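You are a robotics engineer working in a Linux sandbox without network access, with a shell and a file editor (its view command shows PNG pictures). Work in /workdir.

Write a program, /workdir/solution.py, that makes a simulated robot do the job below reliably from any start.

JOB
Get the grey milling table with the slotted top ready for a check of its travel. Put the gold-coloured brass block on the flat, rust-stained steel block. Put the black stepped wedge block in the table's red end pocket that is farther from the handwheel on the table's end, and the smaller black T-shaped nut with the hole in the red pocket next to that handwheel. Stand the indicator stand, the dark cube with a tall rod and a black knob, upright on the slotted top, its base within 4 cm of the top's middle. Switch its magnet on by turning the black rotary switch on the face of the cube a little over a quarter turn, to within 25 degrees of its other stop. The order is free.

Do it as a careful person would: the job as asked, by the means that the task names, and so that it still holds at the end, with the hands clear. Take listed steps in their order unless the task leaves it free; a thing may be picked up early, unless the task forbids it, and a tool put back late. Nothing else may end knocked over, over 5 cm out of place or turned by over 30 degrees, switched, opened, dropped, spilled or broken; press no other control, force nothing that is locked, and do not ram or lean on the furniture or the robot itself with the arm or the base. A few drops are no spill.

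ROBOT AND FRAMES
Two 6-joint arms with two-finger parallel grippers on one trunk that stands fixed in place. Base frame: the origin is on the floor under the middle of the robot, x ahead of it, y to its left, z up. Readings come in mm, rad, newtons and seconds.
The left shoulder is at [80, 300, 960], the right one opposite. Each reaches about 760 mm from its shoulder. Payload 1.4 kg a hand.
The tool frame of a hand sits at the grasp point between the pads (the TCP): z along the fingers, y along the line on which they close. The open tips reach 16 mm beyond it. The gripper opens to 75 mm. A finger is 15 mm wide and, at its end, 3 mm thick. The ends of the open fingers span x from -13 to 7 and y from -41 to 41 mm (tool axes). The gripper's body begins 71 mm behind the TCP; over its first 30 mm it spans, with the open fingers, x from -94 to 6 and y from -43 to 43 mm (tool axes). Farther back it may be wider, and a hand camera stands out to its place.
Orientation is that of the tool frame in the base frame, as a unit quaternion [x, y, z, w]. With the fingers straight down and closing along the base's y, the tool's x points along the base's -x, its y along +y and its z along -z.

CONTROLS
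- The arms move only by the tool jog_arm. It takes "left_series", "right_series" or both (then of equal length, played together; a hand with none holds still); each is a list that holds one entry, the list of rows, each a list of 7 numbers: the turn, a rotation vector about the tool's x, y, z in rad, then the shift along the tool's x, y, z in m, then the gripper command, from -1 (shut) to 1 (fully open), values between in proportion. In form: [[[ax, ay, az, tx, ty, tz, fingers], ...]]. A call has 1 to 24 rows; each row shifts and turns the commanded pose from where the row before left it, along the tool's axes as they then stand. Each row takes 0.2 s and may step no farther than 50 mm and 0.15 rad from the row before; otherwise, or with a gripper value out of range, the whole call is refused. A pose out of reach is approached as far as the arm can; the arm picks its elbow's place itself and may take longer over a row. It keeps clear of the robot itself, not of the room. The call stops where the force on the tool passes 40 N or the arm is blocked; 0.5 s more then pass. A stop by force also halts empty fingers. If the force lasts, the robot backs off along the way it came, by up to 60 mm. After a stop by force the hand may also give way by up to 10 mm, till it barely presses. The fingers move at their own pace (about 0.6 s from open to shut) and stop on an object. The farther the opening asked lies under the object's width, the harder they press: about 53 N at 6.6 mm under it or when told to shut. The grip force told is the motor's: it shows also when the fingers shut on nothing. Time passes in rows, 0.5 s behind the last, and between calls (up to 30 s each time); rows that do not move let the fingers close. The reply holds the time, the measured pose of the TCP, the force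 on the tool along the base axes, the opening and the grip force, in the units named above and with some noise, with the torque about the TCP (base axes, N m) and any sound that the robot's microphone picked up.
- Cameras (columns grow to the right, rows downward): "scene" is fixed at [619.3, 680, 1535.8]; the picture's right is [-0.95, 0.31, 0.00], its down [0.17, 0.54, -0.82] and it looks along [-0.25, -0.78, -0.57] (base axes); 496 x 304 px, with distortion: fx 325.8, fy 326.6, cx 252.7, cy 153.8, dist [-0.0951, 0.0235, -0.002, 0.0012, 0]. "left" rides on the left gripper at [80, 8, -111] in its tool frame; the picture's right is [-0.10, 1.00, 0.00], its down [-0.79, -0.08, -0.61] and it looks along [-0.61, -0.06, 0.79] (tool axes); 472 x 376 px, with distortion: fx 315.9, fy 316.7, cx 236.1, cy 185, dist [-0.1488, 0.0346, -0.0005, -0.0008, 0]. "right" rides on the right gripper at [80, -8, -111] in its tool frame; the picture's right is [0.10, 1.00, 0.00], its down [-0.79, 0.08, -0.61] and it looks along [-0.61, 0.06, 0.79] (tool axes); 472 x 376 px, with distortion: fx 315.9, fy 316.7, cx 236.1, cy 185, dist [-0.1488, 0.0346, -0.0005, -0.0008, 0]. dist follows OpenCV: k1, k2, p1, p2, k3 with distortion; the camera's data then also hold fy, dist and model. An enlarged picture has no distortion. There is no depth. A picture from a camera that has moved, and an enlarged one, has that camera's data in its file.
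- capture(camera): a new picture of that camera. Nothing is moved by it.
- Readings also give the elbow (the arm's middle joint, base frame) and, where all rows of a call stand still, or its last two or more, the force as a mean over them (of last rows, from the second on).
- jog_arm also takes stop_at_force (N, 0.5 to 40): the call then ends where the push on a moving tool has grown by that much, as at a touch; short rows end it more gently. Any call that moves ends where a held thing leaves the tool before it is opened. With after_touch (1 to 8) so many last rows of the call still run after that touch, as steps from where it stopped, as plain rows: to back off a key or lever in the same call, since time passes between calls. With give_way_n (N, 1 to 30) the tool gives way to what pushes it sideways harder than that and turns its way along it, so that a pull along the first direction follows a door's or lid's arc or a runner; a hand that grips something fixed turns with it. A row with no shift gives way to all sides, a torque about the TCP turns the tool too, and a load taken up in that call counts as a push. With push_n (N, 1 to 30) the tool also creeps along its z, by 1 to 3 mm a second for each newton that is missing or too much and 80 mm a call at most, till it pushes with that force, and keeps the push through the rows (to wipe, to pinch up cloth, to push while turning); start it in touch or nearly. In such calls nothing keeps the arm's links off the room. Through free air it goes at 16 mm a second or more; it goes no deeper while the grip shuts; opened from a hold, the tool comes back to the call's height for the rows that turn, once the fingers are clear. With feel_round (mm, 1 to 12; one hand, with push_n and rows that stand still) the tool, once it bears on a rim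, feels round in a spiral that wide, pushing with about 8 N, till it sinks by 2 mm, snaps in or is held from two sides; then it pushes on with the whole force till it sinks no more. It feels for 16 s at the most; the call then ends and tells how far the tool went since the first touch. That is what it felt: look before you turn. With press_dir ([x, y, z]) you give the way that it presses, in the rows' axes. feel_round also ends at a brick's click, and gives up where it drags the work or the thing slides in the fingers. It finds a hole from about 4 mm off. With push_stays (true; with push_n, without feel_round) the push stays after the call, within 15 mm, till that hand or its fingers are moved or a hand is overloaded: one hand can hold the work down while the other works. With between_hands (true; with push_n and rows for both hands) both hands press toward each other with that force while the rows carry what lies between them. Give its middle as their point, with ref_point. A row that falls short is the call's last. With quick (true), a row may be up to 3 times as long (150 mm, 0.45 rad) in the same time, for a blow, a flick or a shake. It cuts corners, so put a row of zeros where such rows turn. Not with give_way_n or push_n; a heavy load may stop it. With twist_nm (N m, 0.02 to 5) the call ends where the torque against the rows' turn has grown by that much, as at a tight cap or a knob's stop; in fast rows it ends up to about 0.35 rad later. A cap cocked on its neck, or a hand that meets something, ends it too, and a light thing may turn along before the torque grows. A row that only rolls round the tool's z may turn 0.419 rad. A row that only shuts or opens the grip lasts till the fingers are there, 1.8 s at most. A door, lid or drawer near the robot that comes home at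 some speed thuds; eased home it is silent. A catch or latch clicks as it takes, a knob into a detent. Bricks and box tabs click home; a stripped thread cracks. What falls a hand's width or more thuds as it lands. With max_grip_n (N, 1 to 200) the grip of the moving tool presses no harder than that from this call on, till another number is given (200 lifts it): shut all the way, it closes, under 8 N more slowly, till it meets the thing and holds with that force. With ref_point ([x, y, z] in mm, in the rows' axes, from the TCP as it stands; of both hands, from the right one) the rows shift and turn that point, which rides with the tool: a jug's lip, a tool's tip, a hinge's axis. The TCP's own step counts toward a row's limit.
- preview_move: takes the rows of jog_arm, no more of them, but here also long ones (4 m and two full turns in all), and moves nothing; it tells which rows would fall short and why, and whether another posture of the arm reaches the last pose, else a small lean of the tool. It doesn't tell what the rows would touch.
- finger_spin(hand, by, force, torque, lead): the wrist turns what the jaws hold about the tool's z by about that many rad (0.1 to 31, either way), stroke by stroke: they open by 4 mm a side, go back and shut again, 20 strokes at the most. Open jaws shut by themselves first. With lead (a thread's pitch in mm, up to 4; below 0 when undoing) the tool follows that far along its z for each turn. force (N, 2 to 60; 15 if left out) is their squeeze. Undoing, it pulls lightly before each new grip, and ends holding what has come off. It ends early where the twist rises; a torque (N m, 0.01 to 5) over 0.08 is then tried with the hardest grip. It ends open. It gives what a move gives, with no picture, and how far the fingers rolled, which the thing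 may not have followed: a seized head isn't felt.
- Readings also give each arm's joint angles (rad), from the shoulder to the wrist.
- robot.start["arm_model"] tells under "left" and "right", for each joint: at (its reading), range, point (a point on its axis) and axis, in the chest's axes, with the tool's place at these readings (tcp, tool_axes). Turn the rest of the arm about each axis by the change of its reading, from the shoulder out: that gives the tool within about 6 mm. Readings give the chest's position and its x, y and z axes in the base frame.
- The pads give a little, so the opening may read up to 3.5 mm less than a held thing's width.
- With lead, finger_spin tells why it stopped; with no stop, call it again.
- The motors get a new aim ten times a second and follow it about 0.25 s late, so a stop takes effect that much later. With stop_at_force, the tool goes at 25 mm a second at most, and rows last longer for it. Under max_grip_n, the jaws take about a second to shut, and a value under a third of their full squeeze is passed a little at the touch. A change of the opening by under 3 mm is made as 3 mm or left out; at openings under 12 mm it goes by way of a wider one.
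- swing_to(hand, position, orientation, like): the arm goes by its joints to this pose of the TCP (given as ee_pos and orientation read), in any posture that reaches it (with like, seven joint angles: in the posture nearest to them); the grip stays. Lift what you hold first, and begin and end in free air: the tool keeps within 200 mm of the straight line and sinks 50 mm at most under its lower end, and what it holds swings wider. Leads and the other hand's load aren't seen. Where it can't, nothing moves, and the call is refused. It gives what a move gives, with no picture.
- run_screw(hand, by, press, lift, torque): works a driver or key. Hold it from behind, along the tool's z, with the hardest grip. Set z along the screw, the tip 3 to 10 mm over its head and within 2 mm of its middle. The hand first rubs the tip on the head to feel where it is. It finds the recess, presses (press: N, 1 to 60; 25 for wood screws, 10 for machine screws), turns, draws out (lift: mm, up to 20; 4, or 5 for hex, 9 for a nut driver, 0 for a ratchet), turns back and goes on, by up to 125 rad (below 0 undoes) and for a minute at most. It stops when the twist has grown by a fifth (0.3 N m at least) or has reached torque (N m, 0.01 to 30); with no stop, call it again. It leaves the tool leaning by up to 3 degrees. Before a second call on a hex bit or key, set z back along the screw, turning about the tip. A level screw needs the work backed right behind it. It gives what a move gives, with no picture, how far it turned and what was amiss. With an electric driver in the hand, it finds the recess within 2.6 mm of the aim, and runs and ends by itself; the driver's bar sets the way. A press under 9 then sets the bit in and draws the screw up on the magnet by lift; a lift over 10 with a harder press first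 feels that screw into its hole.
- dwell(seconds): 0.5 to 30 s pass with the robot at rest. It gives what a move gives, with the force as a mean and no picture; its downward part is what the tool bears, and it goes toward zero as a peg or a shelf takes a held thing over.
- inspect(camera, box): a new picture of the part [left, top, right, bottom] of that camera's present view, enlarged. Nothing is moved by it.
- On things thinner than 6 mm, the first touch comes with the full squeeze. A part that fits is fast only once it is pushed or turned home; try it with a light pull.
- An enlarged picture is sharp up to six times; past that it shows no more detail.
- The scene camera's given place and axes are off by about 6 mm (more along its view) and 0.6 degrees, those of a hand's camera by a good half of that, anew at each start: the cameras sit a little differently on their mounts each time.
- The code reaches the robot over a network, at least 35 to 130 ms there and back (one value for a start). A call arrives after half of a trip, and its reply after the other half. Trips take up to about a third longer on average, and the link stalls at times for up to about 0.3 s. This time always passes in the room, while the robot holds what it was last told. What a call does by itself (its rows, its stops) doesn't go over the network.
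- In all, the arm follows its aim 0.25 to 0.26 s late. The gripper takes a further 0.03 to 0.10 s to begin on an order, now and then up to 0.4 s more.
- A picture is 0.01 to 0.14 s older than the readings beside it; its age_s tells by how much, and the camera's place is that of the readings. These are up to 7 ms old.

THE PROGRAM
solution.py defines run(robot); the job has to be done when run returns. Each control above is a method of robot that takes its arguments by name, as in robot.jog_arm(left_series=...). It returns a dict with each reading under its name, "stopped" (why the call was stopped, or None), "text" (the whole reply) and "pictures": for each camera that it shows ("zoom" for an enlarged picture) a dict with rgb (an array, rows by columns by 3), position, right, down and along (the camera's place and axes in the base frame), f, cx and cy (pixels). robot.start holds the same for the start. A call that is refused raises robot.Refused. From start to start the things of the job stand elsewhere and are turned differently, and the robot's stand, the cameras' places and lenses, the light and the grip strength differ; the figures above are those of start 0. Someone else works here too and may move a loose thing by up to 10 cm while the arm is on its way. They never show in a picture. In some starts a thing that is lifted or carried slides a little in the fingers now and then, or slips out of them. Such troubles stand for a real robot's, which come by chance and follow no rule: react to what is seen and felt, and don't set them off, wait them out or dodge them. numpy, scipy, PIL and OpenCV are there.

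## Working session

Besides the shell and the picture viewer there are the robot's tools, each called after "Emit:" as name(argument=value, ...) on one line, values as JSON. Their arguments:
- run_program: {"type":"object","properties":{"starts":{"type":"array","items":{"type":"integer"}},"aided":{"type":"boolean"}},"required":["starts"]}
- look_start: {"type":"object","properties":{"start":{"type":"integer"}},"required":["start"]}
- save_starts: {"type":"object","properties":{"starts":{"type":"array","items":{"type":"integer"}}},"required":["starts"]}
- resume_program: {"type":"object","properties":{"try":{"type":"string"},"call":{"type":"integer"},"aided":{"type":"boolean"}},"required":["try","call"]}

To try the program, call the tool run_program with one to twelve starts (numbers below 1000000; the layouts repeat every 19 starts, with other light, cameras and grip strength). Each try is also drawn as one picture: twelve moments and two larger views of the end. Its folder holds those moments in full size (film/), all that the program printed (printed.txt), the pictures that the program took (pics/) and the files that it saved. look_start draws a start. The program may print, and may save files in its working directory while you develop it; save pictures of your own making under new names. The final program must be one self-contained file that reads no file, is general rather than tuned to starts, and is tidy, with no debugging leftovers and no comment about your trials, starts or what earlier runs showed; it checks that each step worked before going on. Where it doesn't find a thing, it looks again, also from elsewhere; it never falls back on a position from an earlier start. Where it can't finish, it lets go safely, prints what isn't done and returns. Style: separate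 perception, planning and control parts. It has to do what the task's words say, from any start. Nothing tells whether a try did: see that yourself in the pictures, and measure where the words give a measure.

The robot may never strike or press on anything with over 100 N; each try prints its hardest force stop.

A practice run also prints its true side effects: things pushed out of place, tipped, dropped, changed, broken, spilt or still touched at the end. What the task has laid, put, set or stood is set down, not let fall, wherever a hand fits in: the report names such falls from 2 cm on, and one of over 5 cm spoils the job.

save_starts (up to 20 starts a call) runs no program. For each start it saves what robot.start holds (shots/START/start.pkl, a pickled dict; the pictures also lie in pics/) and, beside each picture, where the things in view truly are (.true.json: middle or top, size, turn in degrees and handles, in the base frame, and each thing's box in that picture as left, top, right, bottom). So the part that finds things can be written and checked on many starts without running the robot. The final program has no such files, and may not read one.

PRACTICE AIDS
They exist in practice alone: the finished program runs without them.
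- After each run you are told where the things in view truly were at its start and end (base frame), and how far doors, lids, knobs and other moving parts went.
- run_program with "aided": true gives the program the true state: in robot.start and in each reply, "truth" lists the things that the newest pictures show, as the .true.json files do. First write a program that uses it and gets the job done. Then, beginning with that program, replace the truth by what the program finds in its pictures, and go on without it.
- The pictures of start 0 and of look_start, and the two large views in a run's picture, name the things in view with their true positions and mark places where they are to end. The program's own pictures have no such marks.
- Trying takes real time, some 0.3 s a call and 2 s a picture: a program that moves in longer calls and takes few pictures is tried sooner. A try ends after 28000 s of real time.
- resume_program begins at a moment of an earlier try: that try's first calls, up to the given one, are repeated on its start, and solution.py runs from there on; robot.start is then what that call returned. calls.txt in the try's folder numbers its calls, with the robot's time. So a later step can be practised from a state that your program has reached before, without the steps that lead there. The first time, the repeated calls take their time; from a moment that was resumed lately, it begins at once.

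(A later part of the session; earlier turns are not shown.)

```bash
cd /workdir/dev; cat p0_geom.py p1_shape.py p2_models.py
```

```text
import copy
from contextlib import suppress
from dataclasses import dataclass, field
from functools import partial

import cv2
import numpy as np
from scipy.linalg import block_diag
from scipy.sparse import csr_matrix
from scipy.sparse.csgraph import dijkstra
from scipy.spatial import ConvexHull, KDTree
from scipy.spatial.distance import cdist
from scipy.spatial.transform import Rotation

# Lengths are in mm, angles in rad, poses are 4x4 matrices.

X, Y, Z = np.eye(3)
DEG = np.pi / 180


class Failure(Exception):
    """A step did not work."""


# ---------------------------------------------------------------- geometry

def turn(vector):
    return cv2.Rodrigues(np.asarray(vector, float))[0]


def turn_vector(matrix):
    return Rotation.from_matrix(matrix[:3, :3]).as_rotvec()


def pose(position=(0, 0, 0), rotation=None):
    result = np.eye(4)
    result[:3, 3] = position
    if rotation is not None:
        result[:3, :3] = rotation
    return result


def level_pose(x, y, z, yaw=0.0):
    return pose((x, y, z), turn(Z * yaw))


def inverse(frame):
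    return pose(-frame[:3, :3].T @ frame[:3, 3], frame[:3, :3].T)


def place(frame, points):
    return np.asarray(points, float) @ frame[:3, :3].T + frame[:3, 3]


def nudged(frame, delta):
    """The frame shifted by delta[:3] and turned about its origin by delta[3:], in base axes."""
    return pose(frame[:3, 3] + delta[:3], turn(delta[3:]) @ frame[:3, :3])


def shifted(frame, offset):
    """The frame, or each of a stack of frames, moved by the offset in base axes."""
    result = np.array(frame)
    result[..., :3, 3] += offset
    return result


def difference(frame, reference):
    """The delta with which nudged(reference, delta) is the frame."""
    return np.r_[frame[:3, 3] - reference[:3, 3], turn_vector(frame[:3, :3] @ reference[:3, :3].T)]


def yaw_of(frame):
    return np.arctan2(frame[1, 0], frame[0, 0])


def wrap(angle, period=2 * np.pi):
    return (angle + period / 2) % period - period / 2


def unit(vector):
    return vector / np.maximum(np.linalg.norm(vector, axis=-1, keepdims=True), 1e-9)


def grid(*axes):
    return np.stack(np.meshgrid(*axes, indexing="ij"), -1).reshape(-1, len(axes))


def span(reach, step):
    count = int(np.ceil(reach / step - 1e-9))
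    return np.arange(-count, count + 1) * step


# ---------------------------------------------------------------- shapes

class Shape:
    """A rigid thing: its edges, for finding it, and convex solids, for what it hides."""

    def __init__(self):
        self.edges = []
        self.solids = []
        self.corners = np.zeros((0, 3))
        self._samples = {}

    def add_solid(self, corners):
        planes = ConvexHull(corners).equations
        self.solids.append(np.unique(planes.round(4), axis=0))
        self.corners = np.vstack([self.corners, corners])
        return self

    def add_edge(self, start, end, normal, other_normal, smooth=False):
        self.edges.append((np.array(start, float), np.array(end, float),
                           np.array(normal, float), np.array(other_normal, float), smooth))
        return self

    def add_prism(self, outline, low, high, frame=np.eye(4), smooth=False, solid=True, caps=(True, True)):
        """The counter-clockwise outline, drawn out along the frame's z from low to high."""
        outline = np.asarray(outline, float)
        ends = [place(frame, np.c_[outline, np.full(len(outline), z)]) for z in (low, high)]
        axis = frame[:3, 2]
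        sides = unit(np.cross(np.roll(ends[0], -1, 0) - ends[0], axis))
        for i in range(len(outline)):
            j = (i + 1) % len(outline)
            self.add_edge(ends[0][i], ends[1][i], sides[i - 1], sides[i], smooth)
            for end, sign, wanted in zip(ends, (-1, 1), caps):
                if wanted:
                    self.add_edge(end[i], end[j], sides[i], sign * axis)
        return self.add_solid(np.vstack(ends)) if solid else self

    def add_box(self, low, high, frame=np.eye(4), **options):
        outline = [(low[0], low[1]), (high[0], low[1]), (high[0], high[1]), (low[0], high[1])]
        return self.add_prism(outline, low[2], high[2], frame, **options)

    def add_cylinder(self, radius, low, high, frame=np.eye(4), sides=16, **options):
        angles = np.arange(sides) * 2 * np.pi / sides
        return self.add_prism(radius * np.c_[np.cos(angles), np.sin(angles)], low, high, frame,
                              smooth=True, **options)

    def add_loft(self, rings):
        """Convex pieces between successive rings of four corners; only the long edges count."""
        rings = np.asarray(rings, float)
        for first, second in zip(rings, rings[1:]):
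            faces = unit(np.cross(np.roll(second, -1, 0) - first, second - np.roll(first, -1, 0)))
            faces *= np.sign(((first - np.mean([first, second], (0, 1))) * faces).sum(1, keepdims=True))
            for i in range(4):
                self.add_edge(first[i], second[i], faces[i - 1], faces[i])
            self.add_solid(np.vstack([first, second]))
        return self

    def samples(self, spacing):
        """Points along the edges, with direction, both face normals and a flag for round faces."""
        spacing = round(spacing, 1)
        if spacing not in self._samples:
            rows, rest = [], 0.5
            for start, end, normal, other, smooth in self.edges:
                length = np.linalg.norm(end - start)
                count, rest = divmod(length / spacing + rest, 1)
                for part in (np.arange(count) + 0.5) / max(count, 1):
                    rows.append(np.r_[start + part * (end - start), (end - start) / length, normal, other, smooth])
            table = np.array(rows)
            self._samples[spacing] = (*np.split(table[:, :12], 4, axis=1), table[:, 12] > 0)
        return self._samples[spacing]

    def filling(self, count):
        """About that many points spread through the solids."""
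        points = np.random.default_rng(0).uniform(self.corners.min(0), self.corners.max(0), (40 * count, 3))
        inside = np.any([(points @ planes[:, :3].T + planes[:, 3]).max(1) < -0.5 for planes in self.solids], 0)
        return points[inside][:count]

    def hides(self, eye, points, margin=-0.2):
        """Which points lie behind the solids (grown by margin), seen from the eye. Own frame."""
        hidden = np.zeros(len(points), bool)
        for planes in self.solids:
            height = planes[:, :3] @ eye + planes[:, 3] - margin
            rate = (points - eye) @ planes[:, :3].T
            crossing = -height / np.where(np.abs(rate) < 1e-9, 1e-9, rate)
            enters = np.where(rate < 0, crossing, 0).max(1)
            leaves = np.where(rate >= 0, crossing, 1).min(1)
            hidden |= np.maximum(enters, 0) < np.minimum(leaves, 1)
        return hidden


def box_corners(low, high):
    return grid(*zip(low, high)).astype(float)


def axis_frame(origin, direction, across):
    """A frame at the origin whose z is the direction and whose x is across."""
    return pose(origin, np.c_[across, np.cross(direction, across), direction])


# The table's frame lies in the middle of its top; its end handwheel is toward -y.
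TABLE_HALF = np.array([85.0, 225.0])
FAR_POCKET, NEAR_POCKET = (171.0, 213.0), (-213.0, -179.0)
POCKET_HALF, POCKET_DEPTH = 75.0, 16.0
SLOTS, SLOT_HALF = (-51.0, 0.0, 51.0), 6.0
TABLE_HEIGHT = 97.0
SLOTTED_MIDDLE = np.array([0.0, -4.0, 0.0])


def table_shapes():
    """The rims of the red slots and pockets, and the outer edges of the top."""
    rims = Shape()
    near, far = NEAR_POCKET[1], FAR_POCKET[0]
    for x in SLOTS:
        for side in (-1, 1):
            rims.add_edge((x + side * SLOT_HALF, near, 0), (x + side * SLOT_HALF, far, 0), Z, -side * X)
    lands = np.r_[-POCKET_HALF, grid(SLOTS, (-SLOT_HALF, SLOT_HALF)).sum(1), POCKET_HALF].reshape(-1, 2)
    for inner, outer, way in ((near, NEAR_POCKET[0], -1), (far, FAR_POCKET[1], 1)):
        for low, high in lands:
            rims.add_edge((low, inner, 0), (high, inner, 0), Z, way * Y)
        rims.add_edge((7 - POCKET_HALF, outer, 0), (POCKET_HALF - 7, outer, 0), Z, -way * Y)
        for side in (-1, 1):
            rims.add_edge((side * POCKET_HALF, inner, 0), (side * POCKET_HALF, outer - 7 * way, 0), Z, -side * X)
    border = Shape().add_box((*-TABLE_HALF, -35), (*TABLE_HALF, 0), caps=(False, True))
    border.edges = [edge for edge in border.edges if edge[0][2] == edge[1][2]]
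    return rims, border


TABLE_RIMS, TABLE_BORDER = table_shapes()
BEARING_TOP = grid(span(36, 4), np.arange(-244, -227, 4), [-4])
TABLE_BOXES = [((-85, -225, -35), (85, 225, -POCKET_DEPTH)),
               ((-85, NEAR_POCKET[1], -35), (85, FAR_POCKET[0], 0)),
               ((-85, FAR_POCKET[1], -35), (85, 225, 0)), ((-85, -225, -35), (85, NEAR_POCKET[0], 0)),
               ((-85, -225, -35), (-POCKET_HALF, 225, 0)), ((POCKET_HALF, -225, -35), (85, 225, 0))]
TABLE_SHAPE = Shape()
for table_box in TABLE_BOXES:
    TABLE_SHAPE.add_solid(box_corners(*table_box))

SIDEWAYS = axis_frame((0, 0, 0), -Y, X)   # outlines in x and z, drawn out along y
LENGTHWAYS = axis_frame((0, 0, 0), X, Y)  # outlines in y and z, drawn out along x

# Each loose thing has its frame in the middle of its underside.
BRASS_SHAPE = Shape().add_box((-12.5, -25, 0), (12.5, 25, 25))
STEEL_HEIGHT = 20.0
STEEL_SHAPE = Shape().add_box((-35, -25, 0), (35, 25, STEEL_HEIGHT))


def wedge_shape():
    """Six steps that rise toward -x."""
    shape, outline = Shape(), [(-16, 0)]
    for step in range(6):
        x = 16 - 5 * step
        outline += [(x, 5 * step), (x, 5 * step + 5)]
        shape.add_solid(box_corners((-16, -12.5, 5 * step), (x, 12.5, 5 * step + 5)))
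    return shape.add_prism([*outline, (-16, 30)], -12.5, 12.5, SIDEWAYS, solid=False)


def nut_shape():
    half = [(9, 0), (9, 7), (5.8, 7), (5.8, 14)]
    shape = Shape().add_prism([*half, *[(-y, z) for y, z in half[::-1]]], -11, 11, LENGTHWAYS, solid=False)
    shape.add_solid(box_corners((-11, -9, 0), (11, 9, 7)))
    return shape.add_solid(box_corners((-11, -5.8, 7), (11, 5.8, 14)))


WEDGE_SHAPE, NUT_SHAPE = wedge_shape(), nut_shape()

# The stand's switch is on its -y face and its clamp knob points to +x.
SWITCH = axis_frame((0, -30, 26), Y, X)      # z points into the cube, y down
SWITCH_OFF, SWITCH_TRAVEL = -50 * DEG, 100 * DEG     # the blade's angle from upright, clockwise
BLADE_FOOT, BLADE_TOP = 4.0, 14.0
BLADE_OUTLINE = [(-2.5, -16), (2.5, -16), (4, 0), (2.5, 16), (-2.5, 16), (-4, 0)]
BLADE_SHAPE = Shape().add_prism(BLADE_OUTLINE, -BLADE_TOP, -BLADE_FOOT)


def blade_pose(stand, turned):
    return stand @ SWITCH @ level_pose(0, 0, 0, SWITCH_OFF + turned)


def stand_shape(turned):
    """The cube, the rod, its clamp with knob and eye, the side arm, and the switch turned that far."""
    shape = Shape().add_box((-23.5, -29, 1), (23.5, 29, 54.5))
    shape.add_cylinder(8.5, 54.5, 58, sides=6).add_cylinder(6, 58, 224.5, caps=(False, True))
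    clamp = axis_frame((0, 2, 132.5), X, Y)
    shape.add_cylinder(10.5, 123, 142).add_cylinder(6.5, 10, 25.5, clamp, caps=(False, False))
    shape.add_cylinder(18, 25.5, 33, clamp).add_cylinder(6, -3, 3, axis_frame((-20, 2.5, 135), Y, X))
    shape.add_cylinder(4.5, 103.5, 137, pose((-11.5, 14.5, 0)), caps=(False, True))
    shape.add_box((-21, 10, 85.5), (16.5, 21, 103.5)).add_cylinder(15.5, -BLADE_FOOT, 0, SWITCH)
    return shape.add_prism(BLADE_OUTLINE, -BLADE_TOP, -BLADE_FOOT, blade_pose(np.eye(4), turned))


FULL_OPENING, TIP = 75.0, 15.5
# Cuts through a finger: the tool's z, its least and greatest x, and its thickness.
FINGER_CUTS = np.array([[15.5, -5.5, 5.3, 2.8], [6, -14.6, 5.3, 4.8], [-10, -25.7, 6.6, 6.3],
                        [-25, -34.7, 8.3, 10], [-45, -50, 10.3, 16.2], [-58, -64, 11.5, 20]])
PALM_SHAPE = Shape().add_solid(box_corners((-94, -66, -100), (12, 66, -57)))


def fingers_shape(opening):
    shape = Shape()
    for side in (-1, 1):
        pad = side * opening / 2
        rings = [[(low, pad, z), (high, pad, z), (high, pad + side * thick, z), (low, pad + side * thick, z)]
                 for z, low, high, thick in FINGER_CUTS]
        shape.add_loft(rings[:-1]).add_solid(np.vstack(rings[-2:]))
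        shape.add_edge(rings[0][0], rings[0][1], Z, -side * Y).add_edge(rings[0][1], rings[0][2], Z, X)
    return shape


# ---------------------------------------------------------------- the things of the job

def redness(rgb):
    red, green, blue = np.moveaxis(rgb, -1, 0)
    return np.clip((red - np.maximum(green, blue) - np.abs(green - blue)) / (red + 20), 0, 0.45)


def blackness(rgb):
    return np.clip(1.5 - redness(rgb) / 0.12, 0, 1) * np.clip((140 - rgb.mean(-1)) / 60, 0, 1)


def goldness(rgb):
    red, green, blue = np.moveaxis(rgb, -1, 0)
    return np.clip((np.minimum(red, green) - blue) / (green + 20) / 0.12 - 0.8, 0, 1)


def greenness(rgb):
    red, green, blue = np.moveaxis(rgb, -1, 0)
    return np.clip((green - red) / (green + 20), 0, 0.3)


def paleness(rgb):
    return np.clip(rgb.max(-1) / 45, 0, 1)


@dataclass
class Grip:
    """A way to hold a thing, in its own frame."""
    axis: np.ndarray       # the line on which the fingers close
    centre: tuple
    width: float
    depth: float           # how far the tips reach past the centre
    lowest: float = 2.5    # the least height of the tips over what the thing rests on
    cost: float = 0.0


@dataclass(eq=False)
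class Thing:
    name: str
    shape: Shape
    colour: object             # for each pixel, how well it suits the thing, from 0 to 1
    period: float              # the turn after which it looks the same
    edges: str = "any"         # the kind of its edges in a picture
    clear: float = 0.03        # the strength from which they count as seen
    weight: float = 0.0        # N
    grips: list = ()
    tips: list = ()            # turns that lay it on another face
    boxes: list = None         # what it fills, as low and high corners; only the first may be touched
    tilts: tuple = tuple(np.r_[-10:36:7.5, 39:64:3] * DEG)     # of the hand that holds it
    skews: tuple = (0, -12, 12, -24, 24)     # degrees by which the jaws may stand askew to its faces
    frame: np.ndarray = None   # where it is, once found
    rest: np.ndarray = None    # how it lies: frame = a level pose on its support @ rest

    def __post_init__(self):
        self.boxes = self.boxes or [(self.shape.corners.min(0), self.shape.corners.max(0))]
        self.filling = self.shape.filling(40 * len(self.boxes))
        self.rests = [np.eye(4)]
        for tip in self.tips:
            corners = self.shape.corners @ turn(tip).T
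            low, high = corners.min(0), corners.max(0)
            self.rests.append(pose(-np.r_[(low + high)[:2] / 2, low[2]], turn(tip)))

    @property
    def small(self):
        return np.ptp(self.shape.corners, axis=0).max() < 40

    @property
    def foot(self):
        return self.frame @ inverse(self.rest)

    def corners(self, frame):
        return place(frame, self.shape.corners)


def job_things():
    """The brass block, the steel block, the wedge, the nut and the stand."""
    quarter = np.pi / 2
    brass = Thing("brass block", BRASS_SHAPE, goldness, np.pi, weight=2.6, tips=[X * quarter], grips=[
        Grip(X, (0, 0, 12.5), 25, 7), Grip(Y, (0, 0, 12.5), 50, 7, cost=0.7), Grip(Z, (0, 0, 12.5), 25, 7),
        Grip(X, (0, 0, 21), 25, 4, lowest=18, cost=3.0), *[Grip(X, (0, y, 15), 25, 7, cost=1.5) for y in (-10, 10)]])
    steel = Thing("steel block", STEEL_SHAPE, paleness, np.pi)
    wedge = Thing("wedge block", WEDGE_SHAPE, blackness, 2 * np.pi, "dark", weight=1.1,
                  tips=[X * quarter, -X * quarter, -Y * quarter], grips=[
        Grip(Y, (-6, 0, 15), 25, 6), Grip(Y, (-10, 0, 22), 25, 4, lowest=17.5, cost=1.5),
        Grip(X, (-7.5, 0, 18), 17, 3, lowest=16, cost=2.0), Grip(Z, (-12.5, 0, 15), 30, 5, cost=1.0)])
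    nut = Thing("T-nut", NUT_SHAPE, blackness, np.pi, "dark", weight=0.3, tips=[X * np.pi, Y * quarter], grips=[
        Grip(Y, (0, 0, 11), 11.6, 3, lowest=8), Grip(X, (0, 0, 8), 22, 3, lowest=4),
        Grip(Y, (0, 0, 5), 18, 3, cost=1.0), Grip(Z, (0, 0, 7), 14, 5)])
    stand = Thing("indicator stand", stand_shape(0), blackness, 2 * np.pi, clear=0.012, weight=13.3,
                  tilts=tuple(np.arange(55, 96, 10) * DEG), skews=(0,),
                  grips=[Grip(turn(Z * yaw)[0], (0, 0, 185), 12, 16) for yaw in np.arange(0, 180, 10) * DEG],
                  boxes=[((-6, -6, 55), (6, 6, 225)), ((-24, -30, 0), (24, 30, 55)), ((-14, -44, 12), (14, -30, 40)),
                         ((-26, -11, 72), (17, 21, 142)), ((10, -17, 114), (33, 21, 151))])
    return brass, steel, wedge, nut, stand
```

```bash
cd /workdir/dev; cat p3_view.py p4_fit.py
```

```text
# ---------------------------------------------------------------- perception: pictures and edges

class View:
    """One picture with its camera. The pose starts as told and is improved by fitting."""

    def __init__(self, picture):
        self.rgb = np.ascontiguousarray(picture["rgb"])
        axes = np.c_[picture["right"], picture["down"], picture["along"]]
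        self.told = pose(picture["position"], Rotation.from_matrix(axes).as_matrix())
        self.pose = self.told.copy()
        self.focal = np.array([picture["f"], picture.get("fy", picture["f"])], float)
        self.centre = np.array([picture["cx"], picture["cy"]], float) - 0.5
        self.dist = np.array(picture.get("dist", np.zeros(5)), float)
        self.size = np.array(self.rgb.shape[1::-1])
        self.smooth = cv2.GaussianBlur(self.rgb.astype(np.float32), (0, 0), 0.7)
        self.fixtures = []     # shapes that ride with the camera, each with its pose in the camera's frame
        self.maps = {}

    def project(self, points, camera=None):
        """Pixels of base-frame points; points far outside the view land far outside the picture."""
        local = place(inverse(self.pose if camera is None else camera), points)
        depth = np.maximum(local[..., 2], 1e-3)
        x, y = local[..., 0] / depth, local[..., 1] / depth
        if self.dist.any():
            k1, k2, p1, p2, k3 = self.dist
            r2 = np.minimum(x * x + y * y, 1.6)
            radial = 1 + r2 * (k1 + r2 * (k2 + r2 * k3))
            x, y = (x * radial + 2 * p1 * x * y + p2 * (r2 + 2 * x * x),
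                    y * radial + 2 * p2 * x * y + p1 * (r2 + 2 * y * y))
        return np.stack([x, y], -1) * self.focal + self.centre

    def rays(self, pixels):
        """Base-frame directions through the pixels."""
        flat = (np.reshape(pixels, (-1, 1, 2)) - self.centre) / self.focal
        flat = cv2.undistortPoints(flat, np.eye(3), self.dist)[:, 0]
        return unit(np.c_[flat, np.ones(len(flat))]) @ self.pose[:3, :3].T

    def on_plane(self, pixels, height):
        rays = self.rays(pixels)
        return self.pose[:3, 3] + rays * (height - self.pose[2, 3]) / np.minimum(rays[:, 2:], -1e-3)

    def contains(self, pixels, border=3):
        return ((pixels >= border) & (pixels < self.size - border)).all(-1)

    def scale(self, point):
        """Pixels a millimetre at that point."""
        return self.focal[0] / np.linalg.norm(point - self.pose[:3, 3])

    def sees(self, points, blockers=(), margin=1.5):
        seen = self.contains(self.project(points))
        for shape, frame in [*[(shape, self.pose @ frame) for shape, frame in self.fixtures], *blockers]:
            back = inverse(frame)
            seen[seen] = ~shape.hides(place(back, self.pose[:3, 3]), place(back, points[seen]), margin)
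        return seen


def lookup(image, pixels):
    """The image's interpolated values at the pixels; zero outside."""
    flat = np.clip(pixels, -1e4, 1e4).reshape(-1, 2).astype(np.float32)
    padded = np.vstack([flat, np.zeros((1024 - len(flat) % 1024, 2), np.float32)]).reshape(-1, 1024, 2)
    values = cv2.remap(image, padded, None, cv2.INTER_LINEAR)
    return values.reshape(-1, *image.shape[2:])[:len(flat)].reshape(*pixels.shape[:-1], *image.shape[2:])


@dataclass
class Outline:
    """The edge points of a shape that a view shows."""
    points: np.ndarray     # in the shape's frame
    normals: np.ndarray    # in the picture; they point away from the first face that is seen
    outer: np.ndarray      # whether the point is on a silhouette
    weights: np.ndarray    # less for inner edges and where edges crowd together; their sum is 1


def outline_of(view, shape, frame, spacing, blockers=()):
    points, along, first, second, smooth = shape.samples(spacing)
    eye = place(inverse(frame), view.pose[:3, 3])
    sight = unit(eye - points)
    facing = [(normal * sight).sum(1) > 0.02 for normal in (first, second)]
    brink = facing[0] != facing[1]
    keep = np.where(smooth, brink, facing[0] | facing[1]) & (np.abs((along * sight).sum(1)) < 0.97)
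    keep[keep] = ~shape.hides(eye, points[keep])
    keep[keep] = view.sees(place(frame, points[keep]), blockers)
    front = np.where(facing[0][:, None], first, second)[keep]
    back = np.where(facing[0][:, None], second, first)[keep]
    points, along, sight, brink = points[keep], along[keep], sight[keep], brink[keep]
    away = unit(back - front * (back * front).sum(1, keepdims=True))
    across = unit(np.cross(along, sight))
    across *= np.sign((across * away).sum(1, keepdims=True))
    outer = brink & ~shape.hides(eye, eye + 2 * (points + across - eye), 0)
    pixels = view.project(place(frame, points))
    normals = unit(view.project(place(frame, points + along)) - pixels)[:, ::-1] * [1, -1]
    normals *= np.sign(((view.project(place(frame, points + across)) - pixels) * normals).sum(1, keepdims=True))
    reach = max(0.7 * spacing * view.scale(frame[:3, 3]), 2.5)
    crowding = np.exp(-0.5 * (cdist(pixels, pixels) / reach) ** 2).sum(1)
    weights = np.select([outer, brink & bool(shape.solids)], [1, 0.15], 0.5 if shape.solids else 1) / crowding
    return Outline(points, normals, outer, weights / max(weights.sum(), 1e-9))


RIM_COLOUR = np.array([-0.5, 1.5, 0.0], np.float32)


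def edge_strength(kind, slopes, outer):
    """How much the relative colour slopes across an edge look like that kind of edge."""
    if kind == "rim":
        return np.maximum(-slopes @ RIM_COLOUR, 0)
    size = np.sqrt((slopes * slopes).mean(-1))
    if kind == "dark":
        return np.where(outer, np.maximum(np.maximum(slopes[..., 1], slopes[..., 0] - slopes[..., 1]), 0), size)
    return size


@dataclass
class Target:
    """A shape in a view. Both poses are functions of the fitted parameters."""
    view: View
    shape: Shape
    frame: object
    camera: object
    kind: str = "any"
    clear: float = 0.03       # the strength from which an edge counts as seen
    blockers: list = field(default_factory=list)
    background: tuple = None  # pixels and normals of edges that are there without the shape


def match_edges(target, parameters, width):
    """For each visible edge point: the best edge of the picture within width pixels across it."""
    view, frame = target.view, target.frame(parameters)
    view.pose = target.camera(parameters)
    spacing = np.clip(4 / view.scale(frame[:3, 3]), 1.0, 4.0)
    outline = outline_of(view, target.shape, frame, spacing, target.blockers)
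    pixels, normals = view.project(place(frame, outline.points)), outline.normals
    steps = np.arange(-width - 2, width + 3)
    taps = (pixels[:, None, None] + steps[:, None, None] * normals[:, None, None]
            + np.arange(-2, 3)[:, None] * (normals[:, ::-1] * [1, -1])[:, None, None])
    colours = lookup(view.smooth, np.clip(taps, 0, view.size - 1)).mean(2)
    slopes = (colours[:, 2:] - colours[:, :-2]) / 2 / (colours.mean((1, 2))[:, None, None] + 20)
    strength = edge_strength(target.kind, slopes, outline.outer[:, None])
    before, at, after = strength[:, :-2], strength[:, 1:-1], strength[:, 2:]
    steps = steps[2:-2]
    merit = at / (at + target.clear) * np.exp(-0.5 * (steps / width) ** 2) * ((at >= before) & (at > after))
    best = (np.arange(len(merit)), merit.argmax(1))
    before, at, after = before[best], at[best], after[best]
    offset = steps[best[1]] + np.clip(0.5 * (before - after) / np.minimum(before - 2 * at + after, -1e-6), -1, 1)
    weight = at ** 2 / (at ** 2 + target.clear ** 2) * (merit[best] > 0)
    shares = outline.weights
    if target.background is not None:
        known, known_normals = target.background
        alike = (cdist(pixels, known) < 3.5) & (np.abs(normals @ known_normals.T) > 0.94)
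        shares = shares * np.where(alike.any(1), 0.1, 1)
        shares /= max(shares.sum(), 0.5)
    return outline.points, normals, pixels + offset[:, None] * normals, weight * shares


@dataclass
class Fit:
    parameters: np.ndarray
    covariance: np.ndarray
    support: list     # for each target, the share of its visible edges that the picture bears out
    counts: list      # for each target, the number of its visible edge points


EDGE_NOISE = 1.5      # pixels; generous, because neighbouring edge points err alike


def fit_edges(targets, prior, start=None, widths=(6, 4, 3, 2)):
    """Robust least squares on edge distances. The prior has mean zero and that covariance."""
    firmness, probe = np.linalg.inv(prior), np.diag(np.sqrt(np.diag(prior)) * 1e-3)
    parameters = np.zeros(len(prior)) if start is None else np.array(start, float)

    def distances(values):
        return np.concatenate([((t.view.project(place(t.frame(values), points), t.camera(values)) - found)
                                * normals).sum(1) for t, (points, normals, found, _) in zip(targets, matches)])

    for width in widths:
        matches = [match_edges(target, parameters, width) for target in targets]
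        strength = np.concatenate([match[3] * len(match[3]) for match in matches])
        errors = distances(parameters)
        slopes = np.stack([(distances(parameters + step) - errors) / step.sum() for step in probe], 1)
        change = np.zeros(len(prior))
        for tolerance in np.geomspace(width, max(width / 4, 0.6), 6):
            weights = strength / (1 + ((errors + slopes @ change) / tolerance) ** 2) ** 2 / EDGE_NOISE ** 2
            normal = slopes.T @ (slopes * weights[:, None]) + firmness
            change = -np.linalg.solve(normal, slopes.T @ (weights * errors) + firmness @ parameters)
        parameters = parameters + change
    counts = [len(match[3]) for match in matches]
    support = []
    for target, match, errors in zip(targets, matches, np.split(distances(parameters), np.cumsum(counts)[:-1])):
        target.view.pose = target.camera(parameters)
        tolerance = np.clip(0.8 * target.view.scale(target.frame(parameters)[:3, 3]), 1.2, 1.8)
        support.append((match[3] / (1 + (errors / tolerance) ** 4)).sum())
    return Fit(parameters, np.linalg.inv(normal), support, counts)


DIRECTIONS = 16


def edge_maps(view, kind, clear, blur):
    """For inner and silhouette edges and each direction: how edge-like every pixel is, from 0 to 1."""
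    if (kind, clear) not in view.maps:
        image = cv2.GaussianBlur(view.smooth, (0, 0), 0.6)
        level = cv2.GaussianBlur(view.smooth.mean(2), (0, 0), 4)[..., None] + 20
        across, down = (cv2.Sobel(image, -1, *order) / 8 / level for order in ((1, 0), (0, 1)))
        angles = (np.arange(DIRECTIONS) * 2 * np.pi / DIRECTIONS).astype(np.float32)
        slopes = [across * np.cos(angle) + down * np.sin(angle) for angle in angles]
        sideways = np.roll([edge_strength("any", slope, False) for slope in slopes], DIRECTIONS // 4, 0)
        strength = np.array([[edge_strength(kind, slope, outer) for slope in slopes] for outer in (False, True)])
        strength = np.maximum(strength - sideways, 0) ** 2
        view.maps[kind, clear] = np.pad(strength / (strength + np.float32(clear) ** 2), ((0, 0), (0, 0), (1, 1), (1, 1)))
    maps = view.maps[kind, clear]
    blurred = np.array([cv2.GaussianBlur(layer, (0, 0), blur) for layer in maps.reshape(-1, *maps.shape[2:])])
    blurred[:, [0, -1]], blurred[:, :, [0, -1]] = 0, 0
    return blurred


def edge_response(maps, outline, pixels):
    """The mean edge response for each of a stack of placements of the outline's points in the picture."""
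    layers, rows, columns = maps.shape
    angles = np.arctan2(outline.normals[:, 1], outline.normals[:, 0])
    layer = np.round(angles * DIRECTIONS / (2 * np.pi)).astype(int) % DIRECTIONS + DIRECTIONS * outline.outer
    column, row = (np.clip(pixels[..., i] + 1.5, 0, size - 1).astype(np.int32) for i, size in enumerate((columns, rows)))
    return maps.ravel()[(layer * rows + row) * columns + column] @ outline.weights.astype(np.float32)


def search_edges(target, prior, tries=4000):
    """Random search, from coarse to fine, for the parameters that lay the target's edges on the picture's."""
    view, zero, root = target.view, np.zeros(len(prior)), np.linalg.cholesky(prior)
    view.pose = target.camera(zero)
    frame = target.frame(zero)
    spacing = np.clip(7 / view.scale(frame[:3, 3]), 1.5, 10.0)
    outline = outline_of(view, target.shape, frame, spacing, target.blockers)
    if not len(outline.points):
        return zero
    pixels = np.array([view.project(place(target.frame(values), outline.points), target.camera(values))
                       for values in (zero, *root.T / 100)])
    slopes = (pixels[1:] - pixels[0]) * 100
    across = (slopes * outline.normals).sum(-1)
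    firmness = across @ across.T / len(outline.points)
    random, best, spread = np.random.default_rng(0), zero[None], 1.3 * np.eye(len(prior))
    for blur in [blur for blur in (6.0, 3.0) if np.trace(firmness) > (2 * blur) ** 2] + [1.5, 1.5]:
        samples = best[random.integers(len(best), size=tries)] + random.normal(size=(tries, len(prior))) @ spread.T
        response = edge_response(edge_maps(view, target.kind, target.clear, blur), outline,
                                 pixels[0] + np.tensordot(samples, slopes, 1))
        best = samples[np.argsort(0.004 * (samples ** 2).sum(1) - response / (response.max() + 1e-9))[:40]]
        spread = np.linalg.cholesky(np.linalg.inv(4 * np.eye(len(prior)) + len(prior) * firmness / blur ** 2))
    return root @ best[0]


def locate(targets, prior):
    """Fits the targets from where the first is expected and from where a search finds it; the better fit."""
    fits = [fit_edges(targets, prior, start) for start in (None, search_edges(targets[0], prior))]
    return max(fits, key=lambda fit: fit.support[0])


def spreads(*values):
    """The covariance of independent parameters with these standard deviations."""
    return np.diag(np.square(np.hstack(values)))
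```

```bash
cd /workdir/dev; cat p5_find.py
```

```text
# ---------------------------------------------------------------- perception: finding the table

def table_pattern(points):
    """1 on the red slots and pockets, 0 on the rest of the top, not a number beside it."""
    x, y = points[..., 0], points[..., 1]
    pockets = (np.abs(x) < POCKET_HALF) & (np.abs(y) > FAR_POCKET[0] + 4) & (np.abs(y) < FAR_POCKET[1])
    slots = (np.abs(x[..., None] - SLOTS).min(-1) < SLOT_HALF) & (np.abs(y) < FAR_POCKET[1])
    return np.where((np.abs(x) < TABLE_HALF[0]) & (np.abs(y) < TABLE_HALF[1]), pockets + 0.5 * (slots & ~pockets), np.nan)


def guess_table(view):
    """The level pose within reach at which the picture shows the table's red pattern best."""
    cell, red = 6.0, cv2.GaussianBlur(redness(view.smooth), (0, 0), 0.7)
    ahead, across, near = np.arange(150, 950, cell), span(700, cell), span(240, cell)
    floors = [np.c_[grid(ahead, across), np.full(len(ahead) * len(across), z)] for z in range(800, 1160, 40)]
    plans = [lookup(red, view.project(floor)).reshape(len(ahead), -1) for floor in floors]
    best = (-np.inf, None)
    for yaw in np.arange(-90, 90, 4) * DEG:
        pattern = table_pattern(grid(near, near) @ turn(Z * yaw)[:2, :2]).reshape(len(near), -1)
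        pattern = np.nan_to_num(pattern - np.nanmean(pattern)).astype(np.float32)
        for floor, plan in zip(floors, plans):
            response = cv2.filter2D(plan, -1, pattern / np.linalg.norm(pattern), borderType=cv2.BORDER_CONSTANT)
            if response.max() > best[0]:
                best = (response.max(), level_pose(*floor[response.argmax()], yaw))
    return best[1]


def table_targets(views, table, camera, blockers=()):
    """The rims in each view, and then the border in each."""
    return [Target(view, shape, table, camera, kind, 0.05, blockers)
            for shape, kind in ((TABLE_RIMS, "rim"), (TABLE_BORDER, "any")) for view in views]


def moved(frame, change):
    """The frame shifted by change[:3] and turned about the upright by change[3]."""
    return nudged(frame, np.r_[change[:3], 0, 0, change[3]])


# ---------------------------------------------------------------- perception: finding things

@dataclass
class Area:
    """A level rectangle on which a thing may rest."""
    frame: np.ndarray
    half: tuple

    def spots(self, step):
        flat = grid(span(self.half[0], step), span(self.half[1], step))
        return place(self.frame, np.c_[flat, np.zeros(len(flat))])

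    def corners(self, border, height):
        reach = np.add(self.half, border)
        return place(self.frame, box_corners((*-reach, 0), (*reach, height)))


@dataclass
class Sighting:
    frame: np.ndarray
    rest: np.ndarray
    quality: float     # from 0 to 1


NOTHING = Sighting(None, None, 0.0)


def better(*sightings):
    return max(sightings, key=lambda sighting: sighting.quality)


def ranked(sightings):
    return sorted([sighting for sighting in sightings if sighting.quality > 0], key=lambda sighting: -sighting.quality)


def guess_places(scene, view, thing, rests, area, count):
    """The placements in the area whose outlines suit the picture best, apart from those of other things."""
    scale = view.scale(area.frame[:3, 3])
    spots = area.spots(max(2.2 / scale, 1.0))
    spots = spots[view.contains(view.project(spots), -10)]
    for spot in [other.foot[:3, 3] for other in scene.others(thing)] + scene.decoys(thing):
        spots = spots[np.linalg.norm(spots - spot, axis=1) > 18]
    if not len(spots):
        return []
    maps, guesses = edge_maps(view, thing.edges, thing.clear, 1.5), []
    colour = thing.colour(view.smooth * scene.tint(area.frame))
    height = np.ptp(thing.shape.corners, axis=0).min() / 2
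    core = lookup(cv2.blur(colour, (5, 5)), view.project(spots + Z * height))
    spots = spots[core >= min(0.3, core.max())]
    middle = spots[np.linalg.norm(spots - spots.mean(0), axis=1).argmin()]
    spacing = sum(np.ptp(thing.shape.corners, axis=0)) / 25
    for rest in rests:
        for yaw in np.arange(0, thing.period, 10 * DEG):
            frame = level_pose(*middle, yaw) @ rest
            outline = outline_of(view, thing.shape, frame, spacing)
            edges, inside = (view.project(place(frame, points) + (spots - middle)[:, None])
                             for points in (outline.points, thing.filling))
            response = edge_response(maps, outline, edges) * lookup(colour, inside).mean(1) ** 2
            guesses.append(Sighting(shifted(frame, spots[response.argmax()] - middle), rest, response.max()))
    chosen = []
    for guess in ranked(guesses):
        changes = [difference(guess.frame, other.frame) for other in chosen]
        if all(np.linalg.norm(change[:3]) > 12 or np.linalg.norm(change[3:]) > 25 * DEG for change in changes):
            chosen.append(guess)
    return chosen[:count]


def sighting_of(scene, view, thing, frame, rest, support, enough=0.3):
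    """Its quality is the support of the edges, lessened where the colour is wrong or not enough is in view."""
    points = place(frame, thing.filling)
    seen = view.sees(points, scene.blockers(thing), -0.5)
    if not seen.any():
        return NOTHING
    colours = lookup(view.smooth, view.project(points[seen])) * scene.tint(frame @ inverse(rest))
    return Sighting(frame, rest, support * min(thing.colour(colours).mean() / 0.9, 1) * min(seen.mean() / enough, 1))


def table_edges(view, table):
    """The pixels and normals of the table's own edges."""
    pixels, normals = [], []
    for shape in (TABLE_RIMS, TABLE_BORDER):
        outline = outline_of(view, shape, table, 2.0)
        pixels.append(view.project(place(table, outline.points)))
        normals.append(outline.normals)
    return np.vstack(pixels), np.vstack(normals)


def turned_round(sighting):
    frame = sighting.frame @ inverse(sighting.rest) @ level_pose(0, 0, 0, np.pi) @ sighting.rest
    return Sighting(frame, sighting.rest, 0.0)


def dips_in(scene, thing, frame):
    """Whether the thing's lowest corner lies in a slot or pocket of the top."""
    corners = place(inverse(scene.table), thing.corners(frame))
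    lowest = corners[corners[:, 2].argmin()]
    return -POCKET_DEPTH < lowest[2] < -1 and (table_pattern(lowest + np.outer(span(2, 2), X)) > 0).any()


def best_sighting(scene, view, thing, rests, area):
    """The best of a few guesses, each fitted to the picture; a small thing may have tipped into a slot."""
    camera, background = view.pose, table_edges(view, scene.table)

    def refined(guess, tipped=False):
        target = Target(view, thing.shape, partial(nudged if tipped else moved, guess.frame), lambda _: camera,
                        thing.edges, thing.clear, scene.blockers(thing), background)
        fit = (locate([target], spreads(3, 3, 1.5, [12 * DEG] * 3)) if tipped else
               fit_edges([target], spreads(4, 4, 0.7, 8 * DEG), widths=(4, 3, 2)))
        frame = target.frame(fit.parameters)
        if tipped and not dips_in(scene, thing, frame):
            return NOTHING
        return sighting_of(scene, view, thing, frame, guess.rest, fit.support[0] - 0.1 * tipped)

    sightings = ranked(map(refined, guess_places(scene, view, thing, rests, area, 5)))
    if sightings and thing.period > np.pi:
        sightings = ranked([*sightings, refined(turned_round(sightings[0]))])
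    if sightings and thing.small and abs(scene.level(area.frame)) < 5 and 0.3 < sightings[0].quality < 0.75:
        sightings += [refined(sighting, True) for sighting in sightings[:3]]
    return better(NOTHING, *sightings)


class SceneCamera:
    """The fixed camera. Its pose and the table's are fitted together and set the frame of all else."""

    def __init__(self, robot):
        self.robot = robot
        self.overview = None

    def zoom(self, points):
        """An enlarged picture that holds the points."""
        overview = self.overview
        pixels = np.clip(overview.project(points), 0, overview.size)
        low, high = pixels.min(0), pixels.max(0)
        size = np.ceil(np.clip(((high - low + 4) / overview.size).max(), 1 / 6, 1) * overview.size)
        corner = np.clip(np.round((low + high - size) / 2), 0, overview.size - size)
        reply = self.robot.inspect(camera="scene", box=[int(value) for value in (*corner, *(corner + size))])
        view = View(reply["pictures"]["zoom"])
        view.pose = overview.pose @ inverse(overview.told) @ view.told
        return view

    def find_table(self, other_view=None):
        """The table's pose, or None; it is looked for where the other view, or else the overview, seems to show it.

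        Its ends differ by the widths of the pockets and the handwheel's green bearing.
        """
        self.overview = View(self.robot.capture(camera="scene")["pictures"]["scene"])
        told, guess = self.overview.told, guess_table(other_view or self.overview)
        whole = self.zoom(place(guess, box_corners((-90, -300, -20), (90, 300, 0))))
        targets = table_targets([whole], lambda change: moved(guess, change), lambda _: told)
        rough = moved(guess, locate(targets, spreads(20, 20, 25, 2.5 * DEG)).parameters)
        views = [self.zoom(Area(rough @ pose(Y * y), (85, 75)).corners(8, 5)) for y in (-150, 0, 150)]
        prior, options = spreads([6] * 3, [0.6 * DEG] * 3, [20] * 3, 2 * DEG), []
        for start in (rough, rough @ level_pose(0, 0, 0, np.pi)):
            targets = table_targets(views, lambda change: moved(start, change[6:]),
                                    lambda change: nudged(told, change[:6]))
            fit = fit_edges(targets, prior, widths=(16, 12, 8, 6, 4, 3, 2))
            table, camera = moved(start, fit.parameters[6:]), nudged(told, fit.parameters[:6])
            green = greenness(lookup(whole.smooth, whole.project(place(table, BEARING_TOP), camera)))
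            options.append((np.mean(fit.support[:3]), np.percentile(green, 75), table, camera))
        support, _, table, camera = max(options, key=lambda option: option[0] + option[1])
        self.overview.pose = camera
        return table if support > 0.6 else None


SURE, LIKELY, FAINT = 0.65, 0.55, 0.35     # qualities of a sighting


class Scene:
    """What is known of the table and the things, and the search for them with the fixed camera."""

    def __init__(self, robot):
        self.camera = SceneCamera(robot)
        self.table = None
        self.brass, self.steel, self.wedge, self.nut, self.stand = job_things()
        self.things = [self.stand, self.steel, self.brass, self.wedge, self.nut]
        self.misses = {thing: [] for thing in self.things}     # spots where a hand's camera did not find it
        self.switch_turned = 0.0
        self.switch_felt = False     # whether the jaws have held its blade all the way to the stop
        self.pictures = {}

    @property
    def magnet_holds(self):
        return self.switch_turned > 30 * DEG

    @property
    def switched_on(self):
        return self.switch_felt and self.switch_turned > SWITCH_TRAVEL - 15 * DEG

    def note_switch(self, turned):
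        self.switch_turned, self.stand.shape = turned, stand_shape(turned)

    def others(self, thing):
        return [other for other in self.things if other is not thing and other.frame is not None]

    def decoys(self, thing):
        """Spots where the thing was missed more than once: something else looks like it there."""
        spots = np.reshape(self.misses[thing], (-1, 3))
        return list(spots[(cdist(spots, spots) < 10).sum(1) > 1])

    def blockers(self, thing):
        return [(TABLE_SHAPE, self.table), *[(other.shape, other.frame) for other in self.others(thing)]]

    def level(self, foot):
        """The height over the table's top."""
        return foot[2, 3] - self.table[2, 3]

    def sunken(self, foot):
        return abs(self.level(foot) + POCKET_DEPTH) < 7

    def area_round(self, foot, reach):
        """An area round the foot, on the support that is nearest to it in height."""
        levels = np.array([0, -POCKET_DEPTH, -TABLE_HEIGHT, STEEL_HEIGHT - TABLE_HEIGHT, STEEL_HEIGHT])
        height = self.table[2, 3] + levels[np.abs(levels - self.level(foot)).argmin()]
        return Area(level_pose(*foot[:2, 3], height), (reach, reach))

    def tint(self, foot):
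        """What takes away the red that a pocket casts on a thing."""
        return np.float32([0.6 if self.sunken(foot) else 1, 1, 1])

    def area(self, x, y, z, *half):
        return Area(self.table @ pose((x, y, z)), half)

    def areas(self, thing):
        """Where the thing may be: the likelier areas, and the rest."""
        top = [self.area(0, y, 0, 85, 75) for y in (-150, 0, 150)]
        pockets = [self.area(0, np.mean(pocket), -POCKET_DEPTH, 65, 12) for pocket in (FAR_POCKET, NEAR_POCKET)]
        beside = [self.area(x, y, -TABLE_HEIGHT, 90, 90) for x, y in grid((-75, 105), (295, 475))]
        around = [self.area(x, y, -TABLE_HEIGHT, *half) for x, y, *half in (
            (-75, 655, 90, 90), (105, 655, 90, 90), (-115, 140, 40, 70), (-115, -140, 40, 70),
            (160, 100, 80, 105), (160, -110, 80, 105))]
        if thing is self.steel or thing is self.stand:
            return beside, top + around
        if self.steel.frame is not None:
            pockets.append(Area(self.steel.frame @ pose(Z * STEEL_HEIGHT), (30, 22)))
        return top + pockets, beside + around

    def picture_of(self, area):
        key = tuple(area.frame[:3, 3].round())
        if key not in self.pictures:
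            on_bench = self.level(area.frame) < 5 - TABLE_HEIGHT
            self.pictures[key] = self.camera.zoom(area.corners(20, 150 if on_bench else 30))
        self.pictures[key].maps.clear()
        return self.pictures[key]

    def examine(self, thing, frame, rest):
        """A close look at the place where the thing seems to be."""
        area = self.area_round(frame @ inverse(rest), 20 if thing is self.stand else 8)
        view = self.camera.zoom(np.vstack([thing.corners(frame), area.corners(35, 0)]))
        return best_sighting(self, view, thing, [rest], area)

    def confirm(self, thing):
        """Forgets the thing's pose unless it still is about there; a faint sighting has to agree closely."""
        sighting = self.examine(thing, thing.frame, thing.rest)
        if sighting.quality > LIKELY:
            thing.frame = sighting.frame
        elif sighting.quality < FAINT or np.linalg.norm(sighting.frame[:3, 3] - thing.frame[:3, 3]) > 4:
            thing.frame = None

    def search(self, thing, areas):
        """The best sighting in the areas; first of the thing upright, then of it tipped over."""
        best = NOTHING
        for rests in (thing.rests[:1], thing.rests[1:]):
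            if best.quality < SURE and rests:
                sightings = [best_sighting(self, self.picture_of(area), thing, rests, area) for area in areas]
                for sighting in ranked(sightings)[:2]:
                    if sighting.quality > max(FAINT, best.quality - 0.15):
                        best = better(best, self.examine(thing, sighting.frame, sighting.rest))
        return best


# ---------------------------------------------------------------- perception: the hand cameras

def hand_fixtures(mount, opening):
    return [(fingers_shape(opening), inverse(mount)), (PALM_SHAPE, inverse(mount))]


def measure_mount(view, tool, opening):
    """The camera's true pose in the tool's frame, from the fingers in its picture; None if they are unclear."""
    told = inverse(tool) @ view.told
    target = Target(view, fingers_shape(opening), lambda _: np.eye(4), lambda change: nudged(told, change),
                    blockers=[(PALM_SHAPE, np.eye(4))])
    fit = locate([target], spreads([3.5] * 3, [0.005] * 3))
    return nudged(told, fit.parameters) if fit.support[0] > 0.55 else None


def fit_camera(view, doubt, table, blockers):
    """The correction of a hand camera's pose that the table's rims call for; None if they are unclear."""
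    expected = view.pose
    fit = locate(table_targets([view], lambda _: table, lambda change: nudged(expected, change), blockers), doubt)
    view.pose = expected
    return fit if fit.counts[0] > 50 and fit.support[0] > 0.55 else None


def fit_thing(scene, view, doubt, thing, frame, spread):
    """The camera's pose and the thing's, fitted together; the thing is within about spread of the frame."""
    expected = view.pose
    target = Target(view, thing.shape, lambda change: moved(frame, change[6:]),
                    lambda change: nudged(expected, change[:6]), "any", thing.clear, scene.blockers(thing))
    fit = locate([target], block_diag(doubt, spreads(spread, spread, 0.5, 1.5 * spread * DEG)))
    view.pose = target.camera(fit.parameters)
    sighting = sighting_of(scene, view, thing, target.frame(fit.parameters), thing.rest, fit.support[0],
                           0.04 if thing is scene.stand else 0.3)
    view.pose = expected
    return fit, sighting


def find_again(scene, view, doubt, thing):
    """Like fit_thing; the thing is taken to have moved only where that suits the picture clearly better.

    From near by the stand shows too little of itself to be searched for anew.
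    """
    fit, sighting = fit_thing(scene, view, doubt, thing, thing.frame, 1.0)
    if sighting.quality < (LIKELY if thing is scene.stand else 0.8):
        starts = [thing.frame]
        if thing is not scene.stand:
            nearby = best_sighting(scene, view, thing, [thing.rest], scene.area_round(thing.foot, 25))
            starts += [nearby.frame] if nearby.quality > LIKELY else []
        for frame in starts:
            other_fit, other = fit_thing(scene, view, doubt, thing, frame, 3.0)
            if other.quality > sighting.quality + 0.05:
                fit, sighting = other_fit, other
    return fit, sighting


def fit_load(view, thing, held, mount):
    """The pose in the tool's frame to which the held thing has slid; None if it is unclear or has not slid."""
    expected = view.pose
    down = unit(-(expected @ inverse(mount))[2, :3] * [1, 0, 1])

    def slid(change):
        return nudged(held, np.r_[down * change[0] + np.cross(Y, down) * change[1], Y * change[2]])

    target = Target(view, thing.shape, slid, lambda _: mount, clear=thing.clear)
    still, free = fit_edges([target], spreads(1.2, 1.2, DEG)), locate([target], spreads(6, 1.5, 6 * DEG))
    view.pose = expected
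    return slid(free.parameters) if free.support[0] > max(LIKELY, still.support[0] + 0.15) else None


def fit_switch(view, stand):
    """How far the switch is turned, the stand's pose corrected by the blade's place, and the edges' support."""
    camera, options = view.pose, []
    for guess in np.arange(0, SWITCH_TRAVEL + 0.1, 12.5 * DEG):
        target = Target(view, BLADE_SHAPE, lambda change: blade_pose(shifted(stand, change[:3]), guess + change[3]),
                        lambda _: camera, "any", 0.02)
        fit = fit_edges([target], spreads(1, 1, 1, 8 * DEG))
        options.append((fit.support[0], guess + fit.parameters[3], shifted(stand, fit.parameters[:3])))
    support, turned, stand = max(options, key=lambda option: option[0])
    return turned, stand, support
```

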